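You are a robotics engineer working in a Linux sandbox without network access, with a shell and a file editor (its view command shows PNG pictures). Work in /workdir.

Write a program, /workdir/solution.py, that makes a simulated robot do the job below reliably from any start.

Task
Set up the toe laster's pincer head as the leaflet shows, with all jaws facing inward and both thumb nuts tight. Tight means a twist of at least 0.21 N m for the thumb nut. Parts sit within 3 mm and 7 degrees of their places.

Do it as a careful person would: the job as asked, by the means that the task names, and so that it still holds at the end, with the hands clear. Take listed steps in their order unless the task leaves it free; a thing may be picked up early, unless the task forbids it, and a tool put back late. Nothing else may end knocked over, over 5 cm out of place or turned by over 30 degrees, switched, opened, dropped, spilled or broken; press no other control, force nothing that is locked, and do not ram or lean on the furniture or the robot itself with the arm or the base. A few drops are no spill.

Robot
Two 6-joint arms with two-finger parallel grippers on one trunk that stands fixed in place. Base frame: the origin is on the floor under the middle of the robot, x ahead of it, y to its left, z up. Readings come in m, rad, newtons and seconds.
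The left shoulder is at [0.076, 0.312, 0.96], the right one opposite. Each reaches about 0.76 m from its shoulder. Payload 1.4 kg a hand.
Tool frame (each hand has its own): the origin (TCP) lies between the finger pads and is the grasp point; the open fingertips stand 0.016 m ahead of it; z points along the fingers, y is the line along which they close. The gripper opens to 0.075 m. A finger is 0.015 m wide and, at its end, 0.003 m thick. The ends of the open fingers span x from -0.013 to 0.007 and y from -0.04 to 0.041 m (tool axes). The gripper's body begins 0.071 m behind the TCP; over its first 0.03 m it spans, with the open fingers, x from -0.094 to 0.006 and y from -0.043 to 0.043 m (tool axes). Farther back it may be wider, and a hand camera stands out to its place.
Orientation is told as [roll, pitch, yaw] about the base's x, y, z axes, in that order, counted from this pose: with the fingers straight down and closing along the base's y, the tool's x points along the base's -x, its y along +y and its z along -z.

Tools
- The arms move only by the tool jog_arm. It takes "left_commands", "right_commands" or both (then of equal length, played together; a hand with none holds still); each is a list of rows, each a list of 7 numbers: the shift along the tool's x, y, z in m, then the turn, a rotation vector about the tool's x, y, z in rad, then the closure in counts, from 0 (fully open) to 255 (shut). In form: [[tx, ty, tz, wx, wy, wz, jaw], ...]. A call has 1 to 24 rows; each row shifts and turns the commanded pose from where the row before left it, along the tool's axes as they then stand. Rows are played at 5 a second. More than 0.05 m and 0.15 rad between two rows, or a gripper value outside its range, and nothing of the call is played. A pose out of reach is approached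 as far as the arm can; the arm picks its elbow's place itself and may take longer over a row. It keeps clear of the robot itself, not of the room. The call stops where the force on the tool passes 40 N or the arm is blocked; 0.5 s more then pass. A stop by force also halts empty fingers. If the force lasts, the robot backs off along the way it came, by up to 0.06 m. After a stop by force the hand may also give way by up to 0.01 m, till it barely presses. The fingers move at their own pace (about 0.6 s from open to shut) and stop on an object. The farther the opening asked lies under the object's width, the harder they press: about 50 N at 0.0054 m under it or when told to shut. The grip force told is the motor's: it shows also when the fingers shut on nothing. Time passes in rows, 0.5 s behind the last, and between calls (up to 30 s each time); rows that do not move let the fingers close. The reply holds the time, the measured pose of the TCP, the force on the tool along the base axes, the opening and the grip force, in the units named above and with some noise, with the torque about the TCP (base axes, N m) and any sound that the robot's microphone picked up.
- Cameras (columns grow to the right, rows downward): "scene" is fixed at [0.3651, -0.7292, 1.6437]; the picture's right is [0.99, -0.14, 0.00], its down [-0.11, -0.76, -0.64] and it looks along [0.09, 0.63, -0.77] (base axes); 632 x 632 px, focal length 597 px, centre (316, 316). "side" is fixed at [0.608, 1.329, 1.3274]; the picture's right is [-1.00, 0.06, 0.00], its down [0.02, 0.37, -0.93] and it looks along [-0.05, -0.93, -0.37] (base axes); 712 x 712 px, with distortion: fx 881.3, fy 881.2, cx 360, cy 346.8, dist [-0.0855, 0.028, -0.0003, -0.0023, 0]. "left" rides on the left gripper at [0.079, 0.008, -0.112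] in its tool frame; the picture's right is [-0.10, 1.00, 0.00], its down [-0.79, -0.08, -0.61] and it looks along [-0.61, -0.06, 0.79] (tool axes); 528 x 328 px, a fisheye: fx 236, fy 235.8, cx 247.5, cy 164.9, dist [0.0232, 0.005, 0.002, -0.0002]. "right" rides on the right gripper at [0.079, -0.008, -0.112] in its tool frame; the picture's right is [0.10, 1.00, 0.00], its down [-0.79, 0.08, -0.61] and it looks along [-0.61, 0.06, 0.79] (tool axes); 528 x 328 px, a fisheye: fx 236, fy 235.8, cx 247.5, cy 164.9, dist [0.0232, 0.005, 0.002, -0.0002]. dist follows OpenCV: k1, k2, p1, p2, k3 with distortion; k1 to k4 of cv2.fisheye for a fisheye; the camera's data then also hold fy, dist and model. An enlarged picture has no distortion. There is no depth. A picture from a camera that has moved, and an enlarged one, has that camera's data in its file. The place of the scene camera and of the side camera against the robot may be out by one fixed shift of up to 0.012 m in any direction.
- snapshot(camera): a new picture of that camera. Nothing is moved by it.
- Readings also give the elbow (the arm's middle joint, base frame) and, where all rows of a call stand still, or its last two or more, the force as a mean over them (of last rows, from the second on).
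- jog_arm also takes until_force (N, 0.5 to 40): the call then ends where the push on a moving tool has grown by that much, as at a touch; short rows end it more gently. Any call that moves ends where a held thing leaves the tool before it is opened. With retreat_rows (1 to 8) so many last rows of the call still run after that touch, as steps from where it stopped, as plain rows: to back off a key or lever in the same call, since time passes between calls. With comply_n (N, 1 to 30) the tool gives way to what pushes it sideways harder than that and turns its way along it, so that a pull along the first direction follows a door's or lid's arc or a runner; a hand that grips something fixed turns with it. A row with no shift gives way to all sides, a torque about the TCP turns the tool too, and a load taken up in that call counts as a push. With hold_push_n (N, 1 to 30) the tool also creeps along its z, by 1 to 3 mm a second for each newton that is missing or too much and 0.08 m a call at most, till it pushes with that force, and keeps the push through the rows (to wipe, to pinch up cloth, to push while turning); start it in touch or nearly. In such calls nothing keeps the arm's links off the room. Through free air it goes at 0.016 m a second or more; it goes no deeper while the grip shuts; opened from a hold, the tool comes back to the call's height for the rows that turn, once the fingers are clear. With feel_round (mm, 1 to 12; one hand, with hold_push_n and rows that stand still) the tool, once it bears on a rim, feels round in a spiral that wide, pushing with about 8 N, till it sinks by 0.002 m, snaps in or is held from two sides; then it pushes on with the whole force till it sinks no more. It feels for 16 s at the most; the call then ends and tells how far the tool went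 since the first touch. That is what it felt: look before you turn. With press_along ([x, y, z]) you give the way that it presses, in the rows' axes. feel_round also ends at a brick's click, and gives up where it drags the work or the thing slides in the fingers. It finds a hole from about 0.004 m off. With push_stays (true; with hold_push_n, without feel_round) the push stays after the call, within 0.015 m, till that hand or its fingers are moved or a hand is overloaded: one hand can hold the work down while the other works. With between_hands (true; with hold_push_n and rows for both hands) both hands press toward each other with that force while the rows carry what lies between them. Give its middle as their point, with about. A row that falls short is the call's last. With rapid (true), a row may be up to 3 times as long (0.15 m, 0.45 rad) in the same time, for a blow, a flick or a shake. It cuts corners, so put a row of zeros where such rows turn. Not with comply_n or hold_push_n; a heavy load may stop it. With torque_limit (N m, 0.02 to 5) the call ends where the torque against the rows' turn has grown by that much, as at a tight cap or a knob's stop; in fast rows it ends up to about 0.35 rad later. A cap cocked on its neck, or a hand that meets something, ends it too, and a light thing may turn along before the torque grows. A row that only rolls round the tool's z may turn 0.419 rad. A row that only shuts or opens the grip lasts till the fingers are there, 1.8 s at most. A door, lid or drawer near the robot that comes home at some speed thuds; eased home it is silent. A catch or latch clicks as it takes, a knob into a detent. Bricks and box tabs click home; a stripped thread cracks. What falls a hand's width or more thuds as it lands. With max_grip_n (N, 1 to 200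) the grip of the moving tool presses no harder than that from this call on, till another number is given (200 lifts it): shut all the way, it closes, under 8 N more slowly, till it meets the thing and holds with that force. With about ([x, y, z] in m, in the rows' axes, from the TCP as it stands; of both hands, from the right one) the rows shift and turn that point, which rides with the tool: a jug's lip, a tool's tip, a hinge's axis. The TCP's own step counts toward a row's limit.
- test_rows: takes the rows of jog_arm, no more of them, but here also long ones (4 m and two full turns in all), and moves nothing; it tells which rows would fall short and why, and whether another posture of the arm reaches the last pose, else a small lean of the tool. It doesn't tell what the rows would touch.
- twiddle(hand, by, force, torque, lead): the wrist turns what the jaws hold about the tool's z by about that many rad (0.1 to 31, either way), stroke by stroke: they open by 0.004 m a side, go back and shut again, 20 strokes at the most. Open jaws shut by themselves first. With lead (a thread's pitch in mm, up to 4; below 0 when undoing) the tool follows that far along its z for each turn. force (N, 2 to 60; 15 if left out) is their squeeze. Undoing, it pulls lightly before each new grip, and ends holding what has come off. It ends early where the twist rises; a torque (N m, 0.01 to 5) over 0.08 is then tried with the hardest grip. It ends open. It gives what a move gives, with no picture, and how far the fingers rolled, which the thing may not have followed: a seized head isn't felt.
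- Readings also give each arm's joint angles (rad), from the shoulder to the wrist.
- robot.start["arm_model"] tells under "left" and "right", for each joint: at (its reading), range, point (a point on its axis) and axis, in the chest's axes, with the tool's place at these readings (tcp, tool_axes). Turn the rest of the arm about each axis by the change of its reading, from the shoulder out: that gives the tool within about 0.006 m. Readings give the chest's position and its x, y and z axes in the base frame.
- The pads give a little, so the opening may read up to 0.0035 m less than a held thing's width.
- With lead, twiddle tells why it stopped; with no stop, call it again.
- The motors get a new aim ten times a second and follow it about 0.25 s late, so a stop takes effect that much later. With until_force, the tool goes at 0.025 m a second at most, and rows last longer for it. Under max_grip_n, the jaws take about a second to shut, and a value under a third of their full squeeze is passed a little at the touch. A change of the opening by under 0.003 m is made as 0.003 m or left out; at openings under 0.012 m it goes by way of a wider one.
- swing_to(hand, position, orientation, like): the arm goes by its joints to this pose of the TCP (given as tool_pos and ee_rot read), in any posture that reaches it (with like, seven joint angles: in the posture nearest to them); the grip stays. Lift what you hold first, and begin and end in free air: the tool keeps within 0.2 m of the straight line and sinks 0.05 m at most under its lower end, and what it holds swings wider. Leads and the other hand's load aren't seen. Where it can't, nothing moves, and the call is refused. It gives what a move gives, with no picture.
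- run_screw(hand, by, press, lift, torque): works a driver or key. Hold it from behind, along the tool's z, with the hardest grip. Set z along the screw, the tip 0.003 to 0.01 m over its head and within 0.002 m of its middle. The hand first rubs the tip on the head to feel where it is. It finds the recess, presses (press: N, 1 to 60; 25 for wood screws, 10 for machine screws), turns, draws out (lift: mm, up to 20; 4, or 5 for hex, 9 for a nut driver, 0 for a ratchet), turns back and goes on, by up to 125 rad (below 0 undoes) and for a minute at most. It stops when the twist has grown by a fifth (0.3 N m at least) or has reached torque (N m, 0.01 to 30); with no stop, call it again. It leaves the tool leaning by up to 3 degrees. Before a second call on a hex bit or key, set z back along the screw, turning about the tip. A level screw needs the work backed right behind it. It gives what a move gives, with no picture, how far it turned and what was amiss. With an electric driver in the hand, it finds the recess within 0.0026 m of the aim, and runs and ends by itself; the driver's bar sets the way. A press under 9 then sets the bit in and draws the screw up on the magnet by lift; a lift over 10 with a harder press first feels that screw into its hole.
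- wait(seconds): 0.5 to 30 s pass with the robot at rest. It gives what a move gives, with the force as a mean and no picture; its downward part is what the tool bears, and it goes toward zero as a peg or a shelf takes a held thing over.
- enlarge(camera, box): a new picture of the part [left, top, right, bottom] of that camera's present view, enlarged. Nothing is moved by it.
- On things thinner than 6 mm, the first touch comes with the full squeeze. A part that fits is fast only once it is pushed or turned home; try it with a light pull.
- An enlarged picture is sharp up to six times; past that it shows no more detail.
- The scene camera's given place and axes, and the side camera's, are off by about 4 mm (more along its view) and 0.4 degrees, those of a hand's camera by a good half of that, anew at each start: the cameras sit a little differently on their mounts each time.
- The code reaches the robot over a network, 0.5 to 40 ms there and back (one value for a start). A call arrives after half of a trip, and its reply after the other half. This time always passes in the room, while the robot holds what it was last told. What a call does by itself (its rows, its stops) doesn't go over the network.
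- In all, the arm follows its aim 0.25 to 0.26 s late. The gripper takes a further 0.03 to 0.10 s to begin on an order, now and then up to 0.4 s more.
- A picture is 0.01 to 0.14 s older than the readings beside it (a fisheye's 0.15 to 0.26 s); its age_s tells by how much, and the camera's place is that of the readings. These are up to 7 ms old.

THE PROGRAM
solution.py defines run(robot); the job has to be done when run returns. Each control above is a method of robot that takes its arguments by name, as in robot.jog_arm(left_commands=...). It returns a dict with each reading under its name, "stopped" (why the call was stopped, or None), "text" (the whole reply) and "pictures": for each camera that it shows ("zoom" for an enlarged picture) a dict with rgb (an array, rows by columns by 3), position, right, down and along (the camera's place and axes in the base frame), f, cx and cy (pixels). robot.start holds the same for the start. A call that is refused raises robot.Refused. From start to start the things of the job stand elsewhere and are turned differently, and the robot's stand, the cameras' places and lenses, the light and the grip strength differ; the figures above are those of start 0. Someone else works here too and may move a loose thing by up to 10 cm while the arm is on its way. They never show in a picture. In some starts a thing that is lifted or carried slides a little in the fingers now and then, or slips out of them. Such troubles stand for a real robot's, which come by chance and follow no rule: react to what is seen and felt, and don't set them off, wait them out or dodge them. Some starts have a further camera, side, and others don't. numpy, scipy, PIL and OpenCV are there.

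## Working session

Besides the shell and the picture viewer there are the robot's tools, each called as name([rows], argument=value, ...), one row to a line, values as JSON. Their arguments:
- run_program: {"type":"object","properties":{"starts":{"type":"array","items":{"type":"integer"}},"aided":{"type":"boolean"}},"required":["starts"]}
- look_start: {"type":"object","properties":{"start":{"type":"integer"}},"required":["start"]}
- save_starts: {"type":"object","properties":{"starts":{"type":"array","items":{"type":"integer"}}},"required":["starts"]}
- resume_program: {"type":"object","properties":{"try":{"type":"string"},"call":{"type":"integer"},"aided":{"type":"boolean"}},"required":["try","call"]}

Start 0 reads:
time: 0.0
left_tool_pos: [0.249, 0.4815, 1.0028]
left_ee_rot: [0.021, 0.005, 0.007]
left_force: [0.1, 0.0, 1.0]
left_torque: [-0.03, 0.01, -0.01]
left_gripper_width: 0.075
left_finger_force: 0.0
left_joint angles: [-0.651, 0.084, 0.0, 1.649, 1.4, 1.59, -0.644]
left_elbow: [0.093, 0.325, 1.2229]
right_tool_pos: [0.2749, -0.4464, 1.0017]
right_ee_rot: [-0.019, 0.005, -0.005]
right_force: [0.7, -0.7, 0.2]
right_torque: [-0.03, 0.04, 0.03]
right_gripper_width: 0.075
right_finger_force: 0.1
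right_joint angles: [-0.503, 0.094, 0.0, 1.641, 1.401, 1.592, -0.497]
right_elbow: [0.0992, -0.322, 1.2229]
chest position: [-0.0001, 0.0, 0.96]
chest axes: [[1.0, 0.0, 0.0], [0.0, 1.0, 0.0], [0.0, 0.0, 1.0]]
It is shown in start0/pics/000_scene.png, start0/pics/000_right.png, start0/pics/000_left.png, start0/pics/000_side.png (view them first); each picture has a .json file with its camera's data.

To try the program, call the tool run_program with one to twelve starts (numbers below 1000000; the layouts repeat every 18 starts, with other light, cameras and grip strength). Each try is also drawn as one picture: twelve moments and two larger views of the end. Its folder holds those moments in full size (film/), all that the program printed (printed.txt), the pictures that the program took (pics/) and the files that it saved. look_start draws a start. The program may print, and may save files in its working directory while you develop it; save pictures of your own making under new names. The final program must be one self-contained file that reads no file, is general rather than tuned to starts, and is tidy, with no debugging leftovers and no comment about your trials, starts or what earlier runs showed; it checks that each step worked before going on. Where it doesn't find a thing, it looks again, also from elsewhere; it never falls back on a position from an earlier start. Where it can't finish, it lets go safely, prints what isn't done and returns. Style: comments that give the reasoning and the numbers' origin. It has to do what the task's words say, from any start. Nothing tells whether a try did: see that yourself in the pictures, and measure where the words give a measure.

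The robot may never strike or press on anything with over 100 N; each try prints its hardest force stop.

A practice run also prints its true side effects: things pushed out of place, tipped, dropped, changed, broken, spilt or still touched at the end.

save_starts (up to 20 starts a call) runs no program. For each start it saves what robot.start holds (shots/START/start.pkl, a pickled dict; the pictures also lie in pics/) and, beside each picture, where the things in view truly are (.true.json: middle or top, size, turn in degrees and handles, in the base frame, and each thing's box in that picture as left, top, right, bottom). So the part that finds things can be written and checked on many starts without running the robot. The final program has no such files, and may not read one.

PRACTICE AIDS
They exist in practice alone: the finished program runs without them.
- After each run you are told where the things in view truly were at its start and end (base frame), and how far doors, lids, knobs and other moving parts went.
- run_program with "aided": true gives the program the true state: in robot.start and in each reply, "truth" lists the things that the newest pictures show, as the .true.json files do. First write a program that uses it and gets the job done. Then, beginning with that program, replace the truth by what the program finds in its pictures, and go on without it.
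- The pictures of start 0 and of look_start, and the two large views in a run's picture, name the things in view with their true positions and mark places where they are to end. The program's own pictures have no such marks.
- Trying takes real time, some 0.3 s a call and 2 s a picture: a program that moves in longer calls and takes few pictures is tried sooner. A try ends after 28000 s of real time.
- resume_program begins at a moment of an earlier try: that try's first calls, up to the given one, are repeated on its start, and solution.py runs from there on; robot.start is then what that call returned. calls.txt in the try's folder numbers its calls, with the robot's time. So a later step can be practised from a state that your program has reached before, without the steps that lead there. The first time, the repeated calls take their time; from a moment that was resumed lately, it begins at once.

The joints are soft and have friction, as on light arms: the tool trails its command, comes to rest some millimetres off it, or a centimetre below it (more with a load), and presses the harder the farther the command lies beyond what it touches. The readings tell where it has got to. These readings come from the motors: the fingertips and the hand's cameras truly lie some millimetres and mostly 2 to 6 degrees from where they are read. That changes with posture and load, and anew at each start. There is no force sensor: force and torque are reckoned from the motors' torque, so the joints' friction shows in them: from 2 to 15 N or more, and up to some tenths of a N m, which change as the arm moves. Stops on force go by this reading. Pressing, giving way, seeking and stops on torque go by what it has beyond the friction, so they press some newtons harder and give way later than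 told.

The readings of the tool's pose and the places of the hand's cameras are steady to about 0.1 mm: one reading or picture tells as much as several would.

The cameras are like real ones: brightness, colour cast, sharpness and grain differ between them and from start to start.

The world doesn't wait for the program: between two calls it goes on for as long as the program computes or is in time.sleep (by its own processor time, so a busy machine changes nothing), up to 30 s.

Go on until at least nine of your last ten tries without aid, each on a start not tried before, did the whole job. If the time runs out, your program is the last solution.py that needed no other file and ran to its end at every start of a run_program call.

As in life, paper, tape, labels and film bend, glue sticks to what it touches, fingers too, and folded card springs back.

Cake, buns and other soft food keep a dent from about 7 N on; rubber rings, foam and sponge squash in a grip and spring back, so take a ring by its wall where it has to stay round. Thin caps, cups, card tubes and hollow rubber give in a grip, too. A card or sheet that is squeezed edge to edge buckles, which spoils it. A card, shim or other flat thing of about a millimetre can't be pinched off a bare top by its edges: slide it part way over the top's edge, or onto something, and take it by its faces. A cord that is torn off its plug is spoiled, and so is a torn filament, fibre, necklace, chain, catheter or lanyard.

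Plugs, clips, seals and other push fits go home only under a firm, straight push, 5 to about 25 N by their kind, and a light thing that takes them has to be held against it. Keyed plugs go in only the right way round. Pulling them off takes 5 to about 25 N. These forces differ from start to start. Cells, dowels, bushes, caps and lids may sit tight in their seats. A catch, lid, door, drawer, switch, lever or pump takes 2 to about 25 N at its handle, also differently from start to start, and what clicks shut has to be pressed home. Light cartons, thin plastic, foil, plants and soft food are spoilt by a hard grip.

```bash
cd /workdir; ls -laR . | head -60; for f in start0/pics/*.json; do echo $f; cat $f; echo; done; nproc; free -g; python3 -V; python3 -c "import cv2, scipy, numpy; print(cv2.__version__, scipy.__version__, numpy.__version__)"
```

```text
.:
total 16
drwxr-xr-x  4 agent agent 4096 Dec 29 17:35 .
drwxr-xr-x 22 root  root  4096 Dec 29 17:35 ..
drwxr-xr-x  2 agent agent 4096 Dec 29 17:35 pics
drwxr-xr-x  3 agent agent 4096 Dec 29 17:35 start0

./pics:
total 8
drwxr-xr-x 2 agent agent 4096 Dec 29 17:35 .
drwxr-xr-x 4 agent agent 4096 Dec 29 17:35 ..

./start0:
total 12
drwxr-xr-x 3 agent agent 4096 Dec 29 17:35 .
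drwxr-xr-x 4 agent agent 4096 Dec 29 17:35 ..
drwxr-xr-x 2 agent agent 4096 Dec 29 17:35 pics

./start0/pics:
total 1736
drwxr-xr-x 2 agent agent   4096 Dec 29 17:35 .
drwxr-xr-x 3 agent agent   4096 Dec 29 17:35 ..
-rw-r--r-- 1 agent agent    272 Jan  1  1970 000_left.json
-rw-r--r-- 1 agent agent 272160 Jan  1  1970 000_left.png
-rw-r--r-- 1 agent agent    274 Jan  1  1970 000_right.json
-rw-r--r-- 1 agent agent 282682 Jan  1  1970 000_right.png
-rw-r--r-- 1 agent agent    199 Jan  1  1970 000_scene.json
-rw-r--r-- 1 agent agent 565031 Jan  1  1970 000_scene.png
-rw-r--r-- 1 agent agent    274 Jan  1  1970 000_side.json
-rw-r--r-- 1 agent agent 623468 Jan  1  1970 000_side.png
start0/pics/000_left.json
{"position": [0.1698, 0.486, 1.1153], "right": [0.0902, 0.9957, 0.0193], "down": [0.7914, -0.0835, 0.6056], "along": [0.6046, -0.0394, -0.7955], "f": 236.0, "cx": 247.5, "cy": 164.9, "fy": 235.8, "dist": [0.0232, 0.005, 0.002, -0.0002], "model": "fisheye", "age_s": 0.201}
start0/pics/000_right.json
{"position": [0.1961, -0.4518, 1.1148], "right": [-0.0921, 0.9956, -0.0204], "down": [0.7918, 0.0856, 0.6048], "along": [0.6038, 0.0396, -0.7961], "f": 236.0, "cx": 247.5, "cy": 164.9, "fy": 235.8, "dist": [0.0232, 0.005, 0.002, -0.0002], "model": "fisheye", "age_s": 0.222}
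start0/pics/000_scene.json
{"position": [0.3651, -0.7292, 1.6437], "right": [0.9898, -0.1425, 0.0], "down": [-0.1095, -0.7603, -0.6403], "along": [0.0913, 0.6338, -0.7681], "f": 596.7, "cx": 316.0, "cy": 316.0, "age_s": 0.032}
start0/pics/000_side.json
{"position": [0.608, 1.329, 1.3274], "right": [-0.9983, 0.0581, 0.0], "down": [0.0213, 0.3661, -0.9303], "along": [-0.054, -0.9288, -0.3667], "f": 881.3, "cx": 360.0, "cy": 346.8, "fy": 881.2, "dist": [-0.0855, 0.028, -0.0003, -0.0023, 0], "model": "radial", "age_s": 0.025}
2
               total        used        free      shared  buff/cache   available
Mem:               3           0           3           0           0           3
Swap:              0           0           0
Python 3.13.15
4.12.0 1.16.1 2.3.5
```

View /workdir/start0/pics/000_scene.png

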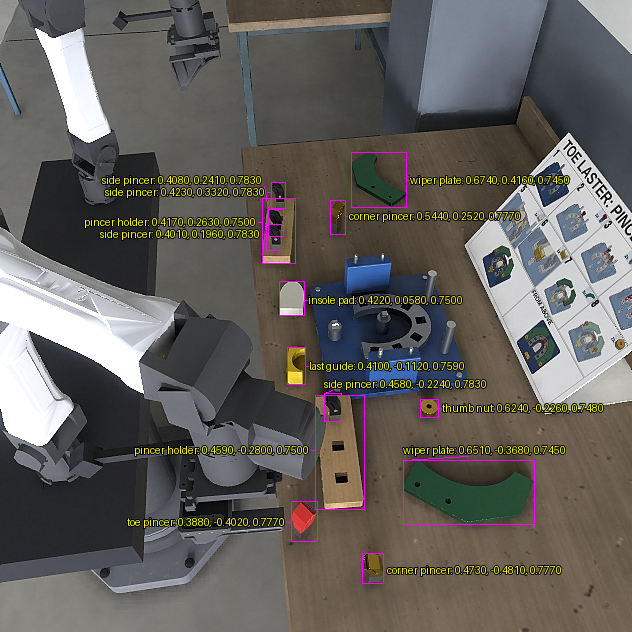

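View /workdir/start0/pics/000_side.png

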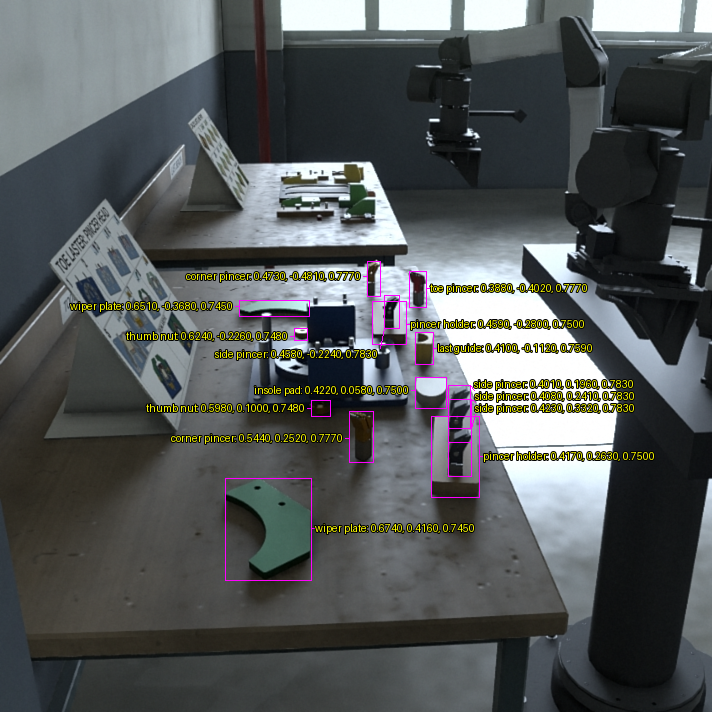

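View /workdir/start0/pics/000_left.png

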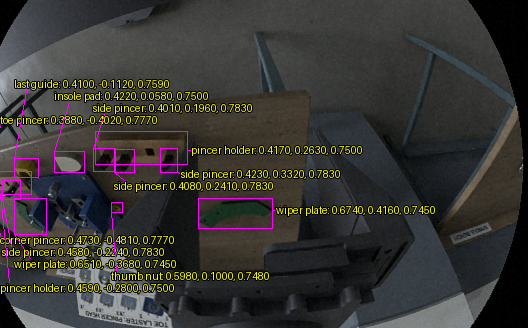

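View /workdir/start0/pics/000_right.png

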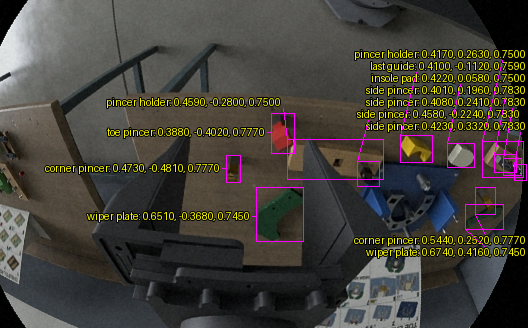

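save_starts(starts=[0,1,2,3,4,5,6,7,8,9,10,11,12,13,14,15,16,17])

```text
shots/0: start.pkl, pics/000_scene.true.json, pics/000_right.true.json, pics/000_left.true.json, pics/000_side.true.json
shots/1: start.pkl, pics/000_scene.true.json, pics/000_right.true.json, pics/000_left.true.json, pics/000_side.true.json
shots/2: start.pkl, pics/000_scene.true.json, pics/000_right.true.json, pics/000_left.true.json, pics/000_side.true.json
shots/3: start.pkl, pics/000_scene.true.json, pics/000_right.true.json, pics/000_left.true.json, pics/000_side.true.json
shots/4: start.pkl, pics/000_scene.true.json, pics/000_right.true.json, pics/000_left.true.json, pics/000_side.true.json
shots/5: start.pkl, pics/000_scene.true.json, pics/000_right.true.json, pics/000_left.true.json, pics/000_side.true.json
shots/6: start.pkl, pics/000_scene.true.json, pics/000_right.true.json, pics/000_left.true.json, pics/000_side.true.json
shots/7: start.pkl, pics/000_scene.true.json, pics/000_right.true.json, pics/000_left.true.json, pics/000_side.true.json
shots/8: start.pkl, pics/000_scene.true.json, pics/000_right.true.json, pics/000_left.true.json, pics/000_side.true.json
shots/9: start.pkl, pics/000_scene.true.json, pics/000_right.true.json, pics/000_left.true.json, pics/000_side.true.json
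shots/10: start.pkl, pics/000_scene.true.json, pics/000_right.true.json, pics/000_left.true.json, pics/000_side.true.json
shots/11: start.pkl, pics/000_scene.true.json, pics/000_right.true.json, pics/000_left.true.json, pics/000_side.true.json
shots/12: start.pkl, pics/000_scene.true.json, pics/000_right.true.json, pics/000_left.true.json, pics/000_side.true.json
shots/13: start.pkl, pics/000_scene.true.json, pics/000_right.true.json, pics/000_left.true.json, pics/000_side.true.json
shots/14: start.pkl, pics/000_scene.true.json, pics/000_right.true.json, pics/000_left.true.json, pics/000_side.true.json
shots/15: start.pkl, pics/000_scene.true.json, pics/000_right.true.json, pics/000_left.true.json, pics/000_side.true.json
shots/16: start.pkl, pics/000_scene.true.json, pics/000_right.true.json, pics/000_left.true.json, pics/000_side.true.json
shots/17: start.pkl, pics/000_scene.true.json, pics/000_right.true.json, pics/000_left.true.json, pics/000_side.true.json
```

```bash
cd /workdir; cat > solution.py <<'EOF'
def run(robot):
    print(robot.start.keys())
    print(robot.start['text'])
    print(robot.start['arm_model'])
    print([m for m in dir(robot) if not m.startswith('_')])
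    for box in ([450,120,632,420],[460,120,632,292],[460,240,632,412],[300,240,470,410]):
        r = robot.enlarge(camera='scene', box=box)
        print(r['text'])
        print({k:v for k,v in r['pictures']['zoom'].items() if k!='rgb'}, r['pictures']['zoom']['rgb'].shape)
    r = robot.enlarge(camera='side', box=[40,190,260,440])
    r = robot.enlarge(camera='side', box=[240,280,420,420])
EOF
```

```text
(no output)
```

run_program(starts=[0], aided=true)

```text
start 0: the program ran to its end; ended at 0 s after 6 calls; force stops 0; side effects: none; picture: runs/002_start0/film.png
truly, at the start (base frame, m): toe pincer middle [0.388, -0.402, 0.777], turned 126.0 degrees; corner pincer middle [0.544, 0.252, 0.777], turned 136.0 degrees; corner pincer middle [0.473, -0.481, 0.777], turned -93.0 degrees; side pincer middle [0.423, 0.332, 0.783], turned -99.0 degrees; side pincer middle [0.458, -0.224, 0.783], turned -94.0 degrees; side pincer middle [0.408, 0.241, 0.783], turned -99.0 degrees; side pincer middle [0.401, 0.196, 0.783], turned -99.0 degrees; insole pad middle [0.422, 0.058, 0.75], turned -10.0 degrees; last guide middle [0.41, -0.112, 0.759], turned -101.0 degrees; wiper plate middle [0.674, 0.416, 0.745], turned 38.0 degrees; wiper plate middle [0.651, -0.368, 0.745], turned 51.0 degrees; thumb nut middle [0.598, 0.1, 0.748], turned -54.0 degrees; thumb nut middle [0.624, -0.226, 0.748], turned -2.0 degrees; pincer holder middle [0.459, -0.28, 0.75], turned -94.0 degrees; pincer holder middle [0.417, 0.263, 0.75], turned -99.0 degrees
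truly, at the end (base frame, m): toe pincer middle [0.388, -0.402, 0.777], turned 126.0 degrees; corner pincer middle [0.544, 0.252, 0.777], turned 136.0 degrees; corner pincer middle [0.473, -0.481, 0.777], turned -93.0 degrees; side pincer middle [0.423, 0.332, 0.783], turned -99.0 degrees; side pincer middle [0.458, -0.224, 0.783], turned -94.0 degrees; side pincer middle [0.408, 0.241, 0.783], turned -99.0 degrees; side pincer middle [0.401, 0.196, 0.783], turned -99.0 degrees; insole pad middle [0.422, 0.058, 0.75], turned -10.0 degrees; last guide middle [0.41, -0.112, 0.759], turned -101.0 degrees; wiper plate middle [0.674, 0.416, 0.745], turned 38.0 degrees; wiper plate middle [0.651, -0.368, 0.745], turned 51.0 degrees; thumb nut middle [0.598, 0.1, 0.748], turned -54.0 degrees; thumb nut middle [0.624, -0.226, 0.748], turned -2.0 degrees; pincer holder middle [0.459, -0.28, 0.75], turned -94.0 degrees; pincer holder middle [0.417, 0.263, 0.75], turned -99.0 degrees
, 0.3, -0.0409], [0.0759, 0.3121, 0.0], [0.0759, 0.3121, 0.0], [0.0934, 0.3254, 0.2631], [0.2935, 0.4777, 0.2829], [0.3254, 0.502, 0.2092], [0.2938, 0.4788, 0.1736]], 'axis': [[0.0, 0.0, -1.0], [-0.6056, 0.7958, 0.0], [0.0, 0.0, 0.0], [-0.6056, 0.7958, 0.0], [-0.6056, 0.7958, 0.0], [0.7957, 0.6056, 0.0086], [0.0052, -0.021, 0.9998]], 'slides': [False, False, False, False, False, False, False], 'tcp': [0.2491, 0.4813, 0.0428], 'tool_axes': [[-1.0, -0.0073, 0.005], [-0.0072, 0.9998, 0.0211], [-0.0052, 0.021, -0.9998]]}, 'right': {'at': [-0.50318, 0.09477, 0.0, 1.64078, 1.40167, 1.59122, -0.49777], 'range': [[-2.58309, 3.01942], [-1.53589, 2.05949], [0.0, 0.0], [0.03491, 3.05433], [-1.53589, 1.53589], [0.03491, 3.10669], [-2.05949, 2.05949]], 'point': [[0.06, -0.3, -0.0409], [0.0775, -0.3096, 0.0], [0.0775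, -0.3096, 0.0], [0.0994, -0.3217, 0.2628], [0.3198, -0.443, 0.2818], [0.3546, -0.4622, 0.208], [0.3198, -0.4439, 0.1725]], 'axis': [[0.0, 0.0, 1.0], [0.4823, 0.876, 0.0], [0.0, 0.0, 0.0], [0.4823, 0.876, 0.0], [0.4823, 0.876, 0.0], [-0.876, 0.4822, -0.0044], [-0.006, -0.02, -0.9998]], 'slides': [False, False, False, False, False, False, False], 'tcp': [0.275, -0.4462, 0.0418], 'tool_axes': [[-1.0, 0.0055, 0.0059], [0.0054, 0.9998, -0.02], [-0.006, -0.02, -0.9998]]}}
['Refused', 'start']
2.11 times; it has an f, cx and cy of its own
{'position': array([ 0.3651, -0.7292,  1.6437]), 'right': array([ 0.9898, -0.1425,  0.    ]), 'down': array([-0.1095, -0.7603, -0.6403]), 'along': array([ 0.0913,  0.6338, -0.7681]), 'f': 1257.1, 'cx': -33.7, 'cy': 412.9, 'age_s': 0.049} (632, 632, 3)
3.67 times; it has an f, cx and cy of its own
{'position': array([ 0.3651, -0.7292,  1.6437]), 'right': array([ 0.9898, -0.1425,  0.    ]), 'down': array([-0.1095, -0.7603, -0.6403]), 'along': array([ 0.0913,  0.6338, -0.7681]), 'f': 2192.7, 'cx': -529.1, 'cy': 720.2, 'age_s': 0.032} (632, 632, 3)
3.67 times; it has an f, cx and cy of its own
{'position': array([ 0.3651, -0.7292,  1.6437]), 'right': array([ 0.9898, -0.1425,  0.    ]), 'down': array([-0.1095, -0.7603, -0.6403]), 'along': array([ 0.0913,  0.6338, -0.7681]), 'f': 2192.7, 'cx': -529.1, 'cy': 279.3, 'age_s': 0.038} (632, 632, 3)
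3.72 times; it has an f, cx and cy of its own
{'position': array([ 0.3651, -0.7292,  1.6437]), 'right': array([ 0.9898, -0.1425,  0.    ]), 'down': array([-0.1095, -0.7603, -0.6403]), 'along': array([ 0.0913,  0.6338, -0.7681]), 'f': 2218.5, 'cx': 59.5, 'cy': 282.5, 'age_s': 0.045} (632, 632, 3)
```

```bash
cd /workdir; ls -R runs/002_start0; cat runs/002_start0/printed.txt | head -30; cat runs/002_start0/calls.txt; cat shots/0/pics/000_scene.true.json
```

```text
runs/002_start0:
calls.txt
film
film.png
pics
printed.txt
solution.py

runs/002_start0/film:
00_0s.png
01_0s.png
02_0s.png
03_0s.png
04_0s.png
05_0s.png
06_0s.png
07_0s.png
08_0s.png
09_0s.png
10_0s.png
11_0s.png

runs/002_start0/pics:
000_left.json
000_left.png
000_right.json
000_right.png
000_scene.json
000_scene.png
000_side.json
000_side.png
001_zoom.json
001_zoom.png
002_zoom.json
002_zoom.png
003_zoom.json
003_zoom.png
004_zoom.json
004_zoom.png
005_zoom.json
005_zoom.png
006_zoom.json
006_zoom.png
dict_keys(['stopped', 'text', 'time', 'left_tool_pos', 'left_ee_rot', 'left_force', 'left_torque', 'left_gripper_width', 'left_finger_force', 'left_joint angles', 'left_elbow', 'right_tool_pos', 'right_ee_rot', 'right_force', 'right_torque', 'right_gripper_width', 'right_finger_force', 'right_joint angles', 'right_elbow', 'chest position', 'chest axes', 'truth', 'pictures', 'arm_model'])
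time: 0.0
left_tool_pos: [0.249, 0.4815, 1.0028]
left_ee_rot: [0.021, 0.005, 0.007]
left_force: [0.1, 0.0, 1.0]
left_torque: [-0.03, 0.01, -0.01]
left_gripper_width: 0.075
left_finger_force: 0.0
left_joint angles: [-0.651, 0.084, 0.0, 1.649, 1.4, 1.59, -0.644]
left_elbow: [0.093, 0.325, 1.2229]
right_tool_pos: [0.2749, -0.4464, 1.0017]
right_ee_rot: [-0.019, 0.005, -0.005]
right_force: [0.7, -0.7, 0.2]
right_torque: [-0.03, 0.04, 0.03]
right_gripper_width: 0.075
right_finger_force: 0.1
right_joint angles: [-0.503, 0.094, 0.0, 1.641, 1.401, 1.592, -0.497]
right_elbow: [0.0992, -0.322, 1.2229]
chest position: [-0.0001, 0.0, 0.96]
chest axes: [[1.0, 0.0, 0.0], [0.0, 1.0, 0.0], [0.0, 0.0, 1.0]]
{'left': {'at': [-0.65048, 0.08325, 0.0, 1.64916, 1.40045, 1.59069, -0.64333], 'range': [[-2.58309, 3.01942], [-1.53589, 2.05949], [0.0, 0.0], [0.03491, 3.05433], [-1.53589, 1.53589], [0.03491, 3.10669], [-2.05949, 2.05949]], 'point': [[0.06, 0.3, -0.0409], [0.0759, 0.3121, 0.0], [0.0759, 0.3121, 0.0], [0.0934, 0.3254, 0.2631], [0.2935, 0.4777, 0.2829], [0.3254, 0.502, 0.2092], [0.2938, 0.4788, 0.1736]], 'axis': [[0.0, 0.0, -1.0], [-0.6056, 0.7958, 0.0], [0.0, 0.0, 0.0], [-0.6056, 0.7958, 0.0], [-0.6056, 0.7958, 0.0], [0.7957, 0.6056, 0.0086], [0.0052, -0.021, 0.9998]], 'slides': [False, False, False, False, False, False, False], 'tcp': [0.2491, 0.4813, 0.0428], 'tool_axes': [[-1.0, -0.0073, 0.005], [-0.0072, 0.9998, 0.0211], [-0.0052, 0.021, -0.9998]]}, 'right': {'at': [-0.50318, 0.09477, 0.0, 1.64078, 1.40167, 1.59122, -0.49777], 'range': [[-2.58309, 3.01942], [-1.53589, 2.05949], [0.0, 0.0], [0.03491, 3.05433], [-1.53589, 1.53589], [0.03491, 3.10669], [-2.05949, 2.05949]], 'point': [[0.06, -0.3, -0.0409], [0.0775, -0.3096, 0.0], [0.0775, -0.3096, 0.0], [0.0994, -0.3217, 0.2628], [0.3198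, -0.443, 0.2818], [0.3546, -0.4622, 0.208], [0.3198, -0.4439, 0.1725]], 'axis': [[0.0, 0.0, 1.0], [0.4823, 0.876, 0.0], [0.0, 0.0, 0.0], [0.4823, 0.876, 0.0], [0.4823, 0.876, 0.0], [-0.876, 0.4822, -0.0044], [-0.006, -0.02, -0.9998]], 'slides': [False, False, False, False, False, False, False], 'tcp': [0.275, -0.4462, 0.0418], 'tool_axes': [[-1.0, 0.0055, 0.0059], [0.0054, 0.9998, -0.02], [-0.006, -0.02, -0.9998]]}}
['Refused', 'start']
2.11 times; it has an f, cx and cy of its own
{'position': array([ 0.3651, -0.7292,  1.6437]), 'right': array([ 0.9898, -0.1425,  0.    ]), 'down': array([-0.1095, -0.7603, -0.6403]), 'along': array([ 0.0913,  0.6338, -0.7681]), 'f': 1257.1, 'cx': -33.7, 'cy': 412.9, 'age_s': 0.049} (632, 632, 3)
3.67 times; it has an f, cx and cy of its own
{'position': array([ 0.3651, -0.7292,  1.6437]), 'right': array([ 0.9898, -0.1425,  0.    ]), 'down': array([-0.1095, -0.7603, -0.6403]), 'along': array([ 0.0913,  0.6338, -0.7681]), 'f': 2192.7, 'cx': -529.1, 'cy': 720.2, 'age_s': 0.032} (632, 632, 3)
3.67 times; it has an f, cx and cy of its own
{'position': array([ 0.3651, -0.7292,  1.6437]), 'right': array([ 0.9898, -0.1425,  0.    ]), 'down': array([-0.1095, -0.7603, -0.6403]), 'along': array([ 0.0913,  0.6338, -0.7681]), 'f': 2192.7, 'cx': -529.1, 'cy': 279.3, 'age_s': 0.038} (632, 632, 3)
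3.72 times; it has an f, cx and cy of its own
{'position': array([ 0.3651, -0.7292,  1.6437]), 'right': array([ 0.9898, -0.1425,  0.    ]), 'down': array([-0.1095, -0.7603, -0.6403]), 'along': array([ 0.0913,  0.6338, -0.7681]), 'f': 2218.5, 'cx': 59.5, 'cy': 282.5, 'age_s': 0.045} (632, 632, 3)
1 0.1 s enlarge
2 0.1 s enlarge
3 0.1 s enlarge
4 0.2 s enlarge
5 0.2 s enlarge
6 0.3 s enlarge
{"time_s": 0.0, "things": [{"name": "toe pincer", "centre": [0.388, -0.402, 0.777], "size": [0.026, 0.027, 0.074], "yaw": 126.0, "tilt": 0, "foot_top_z": [0.74, 0.814], "box": [291, 501, 317, 541]}, {"name": "corner pincer", "centre": [0.544, 0.252, 0.777], "size": [0.02, 0.027, 0.074], "yaw": 136.0, "tilt": 0, "foot_top_z": [0.74, 0.814], "box": [330, 200, 345, 234]}, {"name": "corner pincer", "centre": [0.473, -0.481, 0.777], "size": [0.02, 0.027, 0.074], "yaw": -93.0, "tilt": 0, "foot_top_z": [0.74, 0.814], "box": [362, 553, 383, 583]}, {"name": "side pincer", "centre": [0.423, 0.332, 0.783], "size": [0.016, 0.027, 0.074], "yaw": -99.0, "tilt": 0, "foot_top_z": [0.746, 0.82], "box": [271, 182, 285, 208]}, {"name": "side pincer", "centre": [0.458, -0.224, 0.783], "size": [0.016, 0.027, 0.074], "yaw": -94.0, "tilt": 0, "foot_top_z": [0.746, 0.82], "box": [324, 393, 341, 421]}, {"name": "side pincer", "centre": [0.408, 0.241, 0.783], "size": [0.016, 0.027, 0.074], "yaw": -99.0, "tilt": 0, "foot_top_z": [0.746, 0.82], "box": [268, 209, 283, 236]}, {"name": "side pincer", "centre": [0.401, 0.196, 0.783], "size": [0.016, 0.027, 0.074], "yaw": -99.0, "tilt": 0, "foot_top_z": [0.746, 0.82], "box": [266, 224, 281, 250]}, {"name": "insole pad", "centre": [0.422, 0.058, 0.75], "size": [0.048, 0.072, 0.02], "yaw": -10.0, "tilt": 0, "foot_top_z": [0.74, 0.76], "box": [279, 281, 304, 315]}, {"name":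 "last guide", "centre": [0.41, -0.112, 0.759], "size": [0.054, 0.028, 0.038], "yaw": -101.0, "tilt": 0, "foot_top_z": [0.74, 0.778], "box": [287, 347, 305, 384]}, {"name": "wiper plate", "centre": [0.674, 0.416, 0.745], "size": [0.116, 0.172, 0.01], "yaw": 38.0, "tilt": 0, "foot_top_z": [0.74, 0.75], "box": [351, 152, 406, 207]}, {"name": "wiper plate", "centre": [0.651, -0.368, 0.745], "size": [0.116, 0.172, 0.01], "yaw": 51.0, "tilt": 180, "foot_top_z": [0.74, 0.75], "box": [403, 460, 534, 524]}, {"name": "thumb nut", "centre": [0.598, 0.1, 0.748], "size": [0.03, 0.029, 0.016], "yaw": -54.0, "tilt": 0, "foot_top_z": [0.74, 0.756]}, {"name": "thumb nut", "centre": [0.624, -0.226, 0.748], "size": [0.03, 0.029, 0.016], "yaw": -2.0, "tilt": 0, "foot_top_z": [0.74, 0.756], "box": [420, 399, 438, 417]}, {"name": "pincer holder", "centre": [0.459, -0.28, 0.75], "size": [0.19, 0.06, 0.02], "yaw": -94.0, "tilt": 0, "foot_top_z": [0.74, 0.76], "box": [315, 395, 364, 509]}, {"name": "pincer holder", "centre": [0.417, 0.263, 0.75], "size": [0.19, 0.06, 0.02], "yaw": -99.0, "tilt": 0, "foot_top_z": [0.74, 0.76], "box": [262, 198, 295, 263]}]}
```

View /workdir/runs/002_start0/film.png

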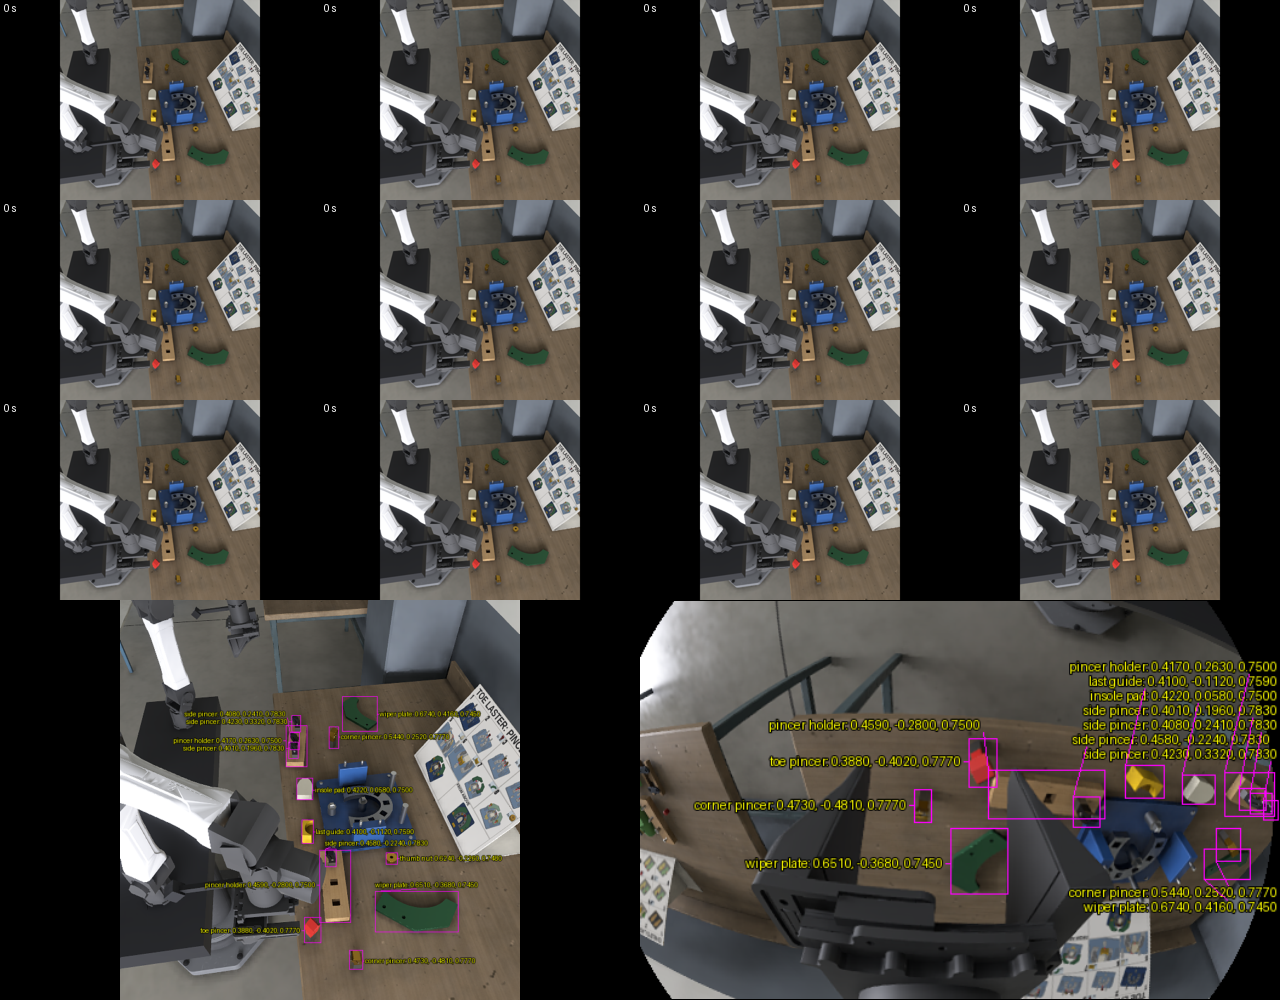

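View /workdir/runs/002_start0/pics/002_zoom.png

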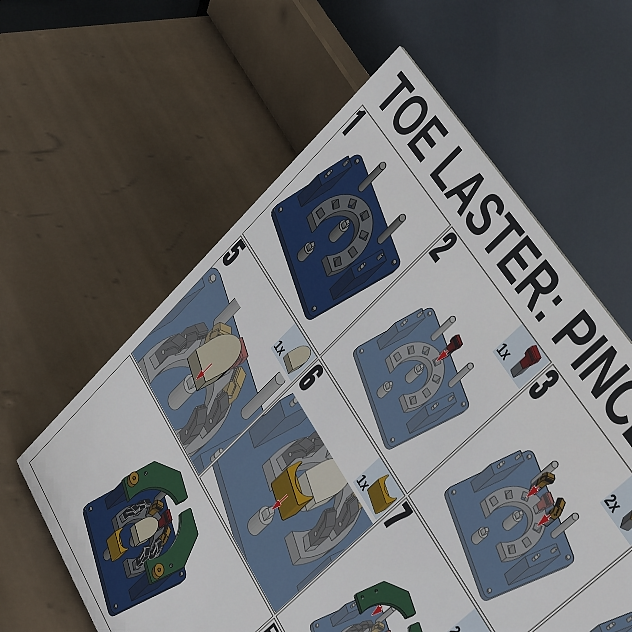

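View /workdir/runs/002_start0/pics/003_zoom.png

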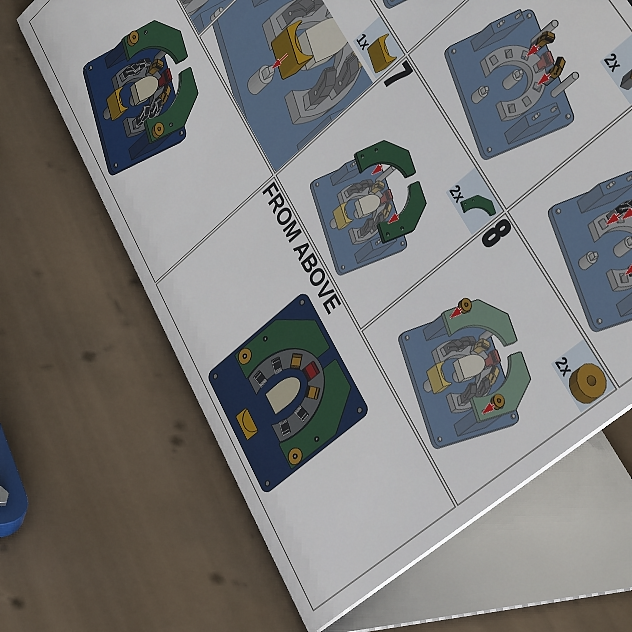

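View /workdir/runs/002_start0/pics/004_zoom.png

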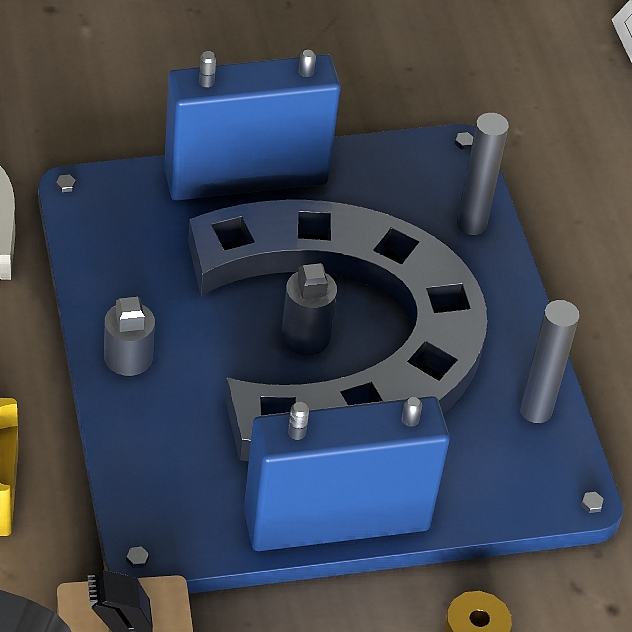

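View /workdir/runs/002_start0/pics/006_zoom.png

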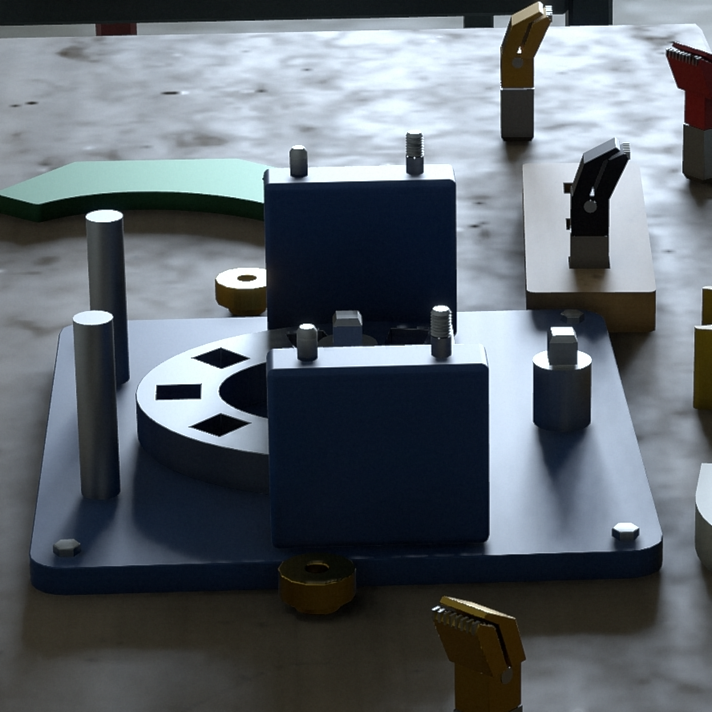

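```bash
cd /workdir; mkdir -p dev view; cat > dev/mont.py <<'EOF'
import sys, cv2, numpy as np
def mont(files, cols, out, scale=1.0, labels=None):
    ims=[cv2.imread(f) if isinstance(f,str) else f for f in files]
    ims=[cv2.resize(i,None,fx=scale,fy=scale,interpolation=cv2.INTER_AREA if scale<1 else cv2.INTER_CUBIC) for i in ims]
    h=max(i.shape[0] for i in ims); w=max(i.shape[1] for i in ims)
    rows=(len(ims)+cols-1)//cols
    M=np.zeros((rows*h,cols*w,3),np.uint8)
    for k,i in enumerate(ims):
        r,c=divmod(k,cols); M[r*h:r*h+i.shape[0],c*w:c*w+i.shape[1]]=i
        if labels: cv2.putText(M,str(labels[k]),(c*w+3,r*h+14),cv2.FONT_HERSHEY_SIMPLEX,0.5,(0,255,255),1)
    cv2.imwrite(out,M)
if __name__=='__main__':
    out=sys.argv[1]; cols=int(sys.argv[2]); sc=float(sys.argv[3])
    mont(sys.argv[4:],cols,out,sc,[f.split('/')[-1] for f in sys.argv[4:]])
EOF
python3 - <<'EOF'
import sys; sys.path.insert(0,'dev')
from mont import mont
mont([f'shots/{i}/pics/000_scene.png' for i in range(9)],3,'view/a.png',0.8,list(range(9)))
mont([f'shots/{i}/pics/000_scene.png' for i in range(9,18)],3,'view/b.png',0.8,list(range(9,18)))
EOF
ls shots/*/pics | head -30
```

```text
shots/0/pics:
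000_left.json
000_left.png
000_left.true.json
000_right.json
000_right.png
000_right.true.json
000_scene.json
000_scene.png
000_scene.true.json
000_side.json
000_side.png
000_side.true.json

shots/1/pics:
000_left.json
000_left.png
000_left.true.json
000_right.json
000_right.png
000_right.true.json
000_scene.json
000_scene.png
000_scene.true.json
000_side.json
000_side.png
000_side.true.json

shots/10/pics:
000_left.json
```

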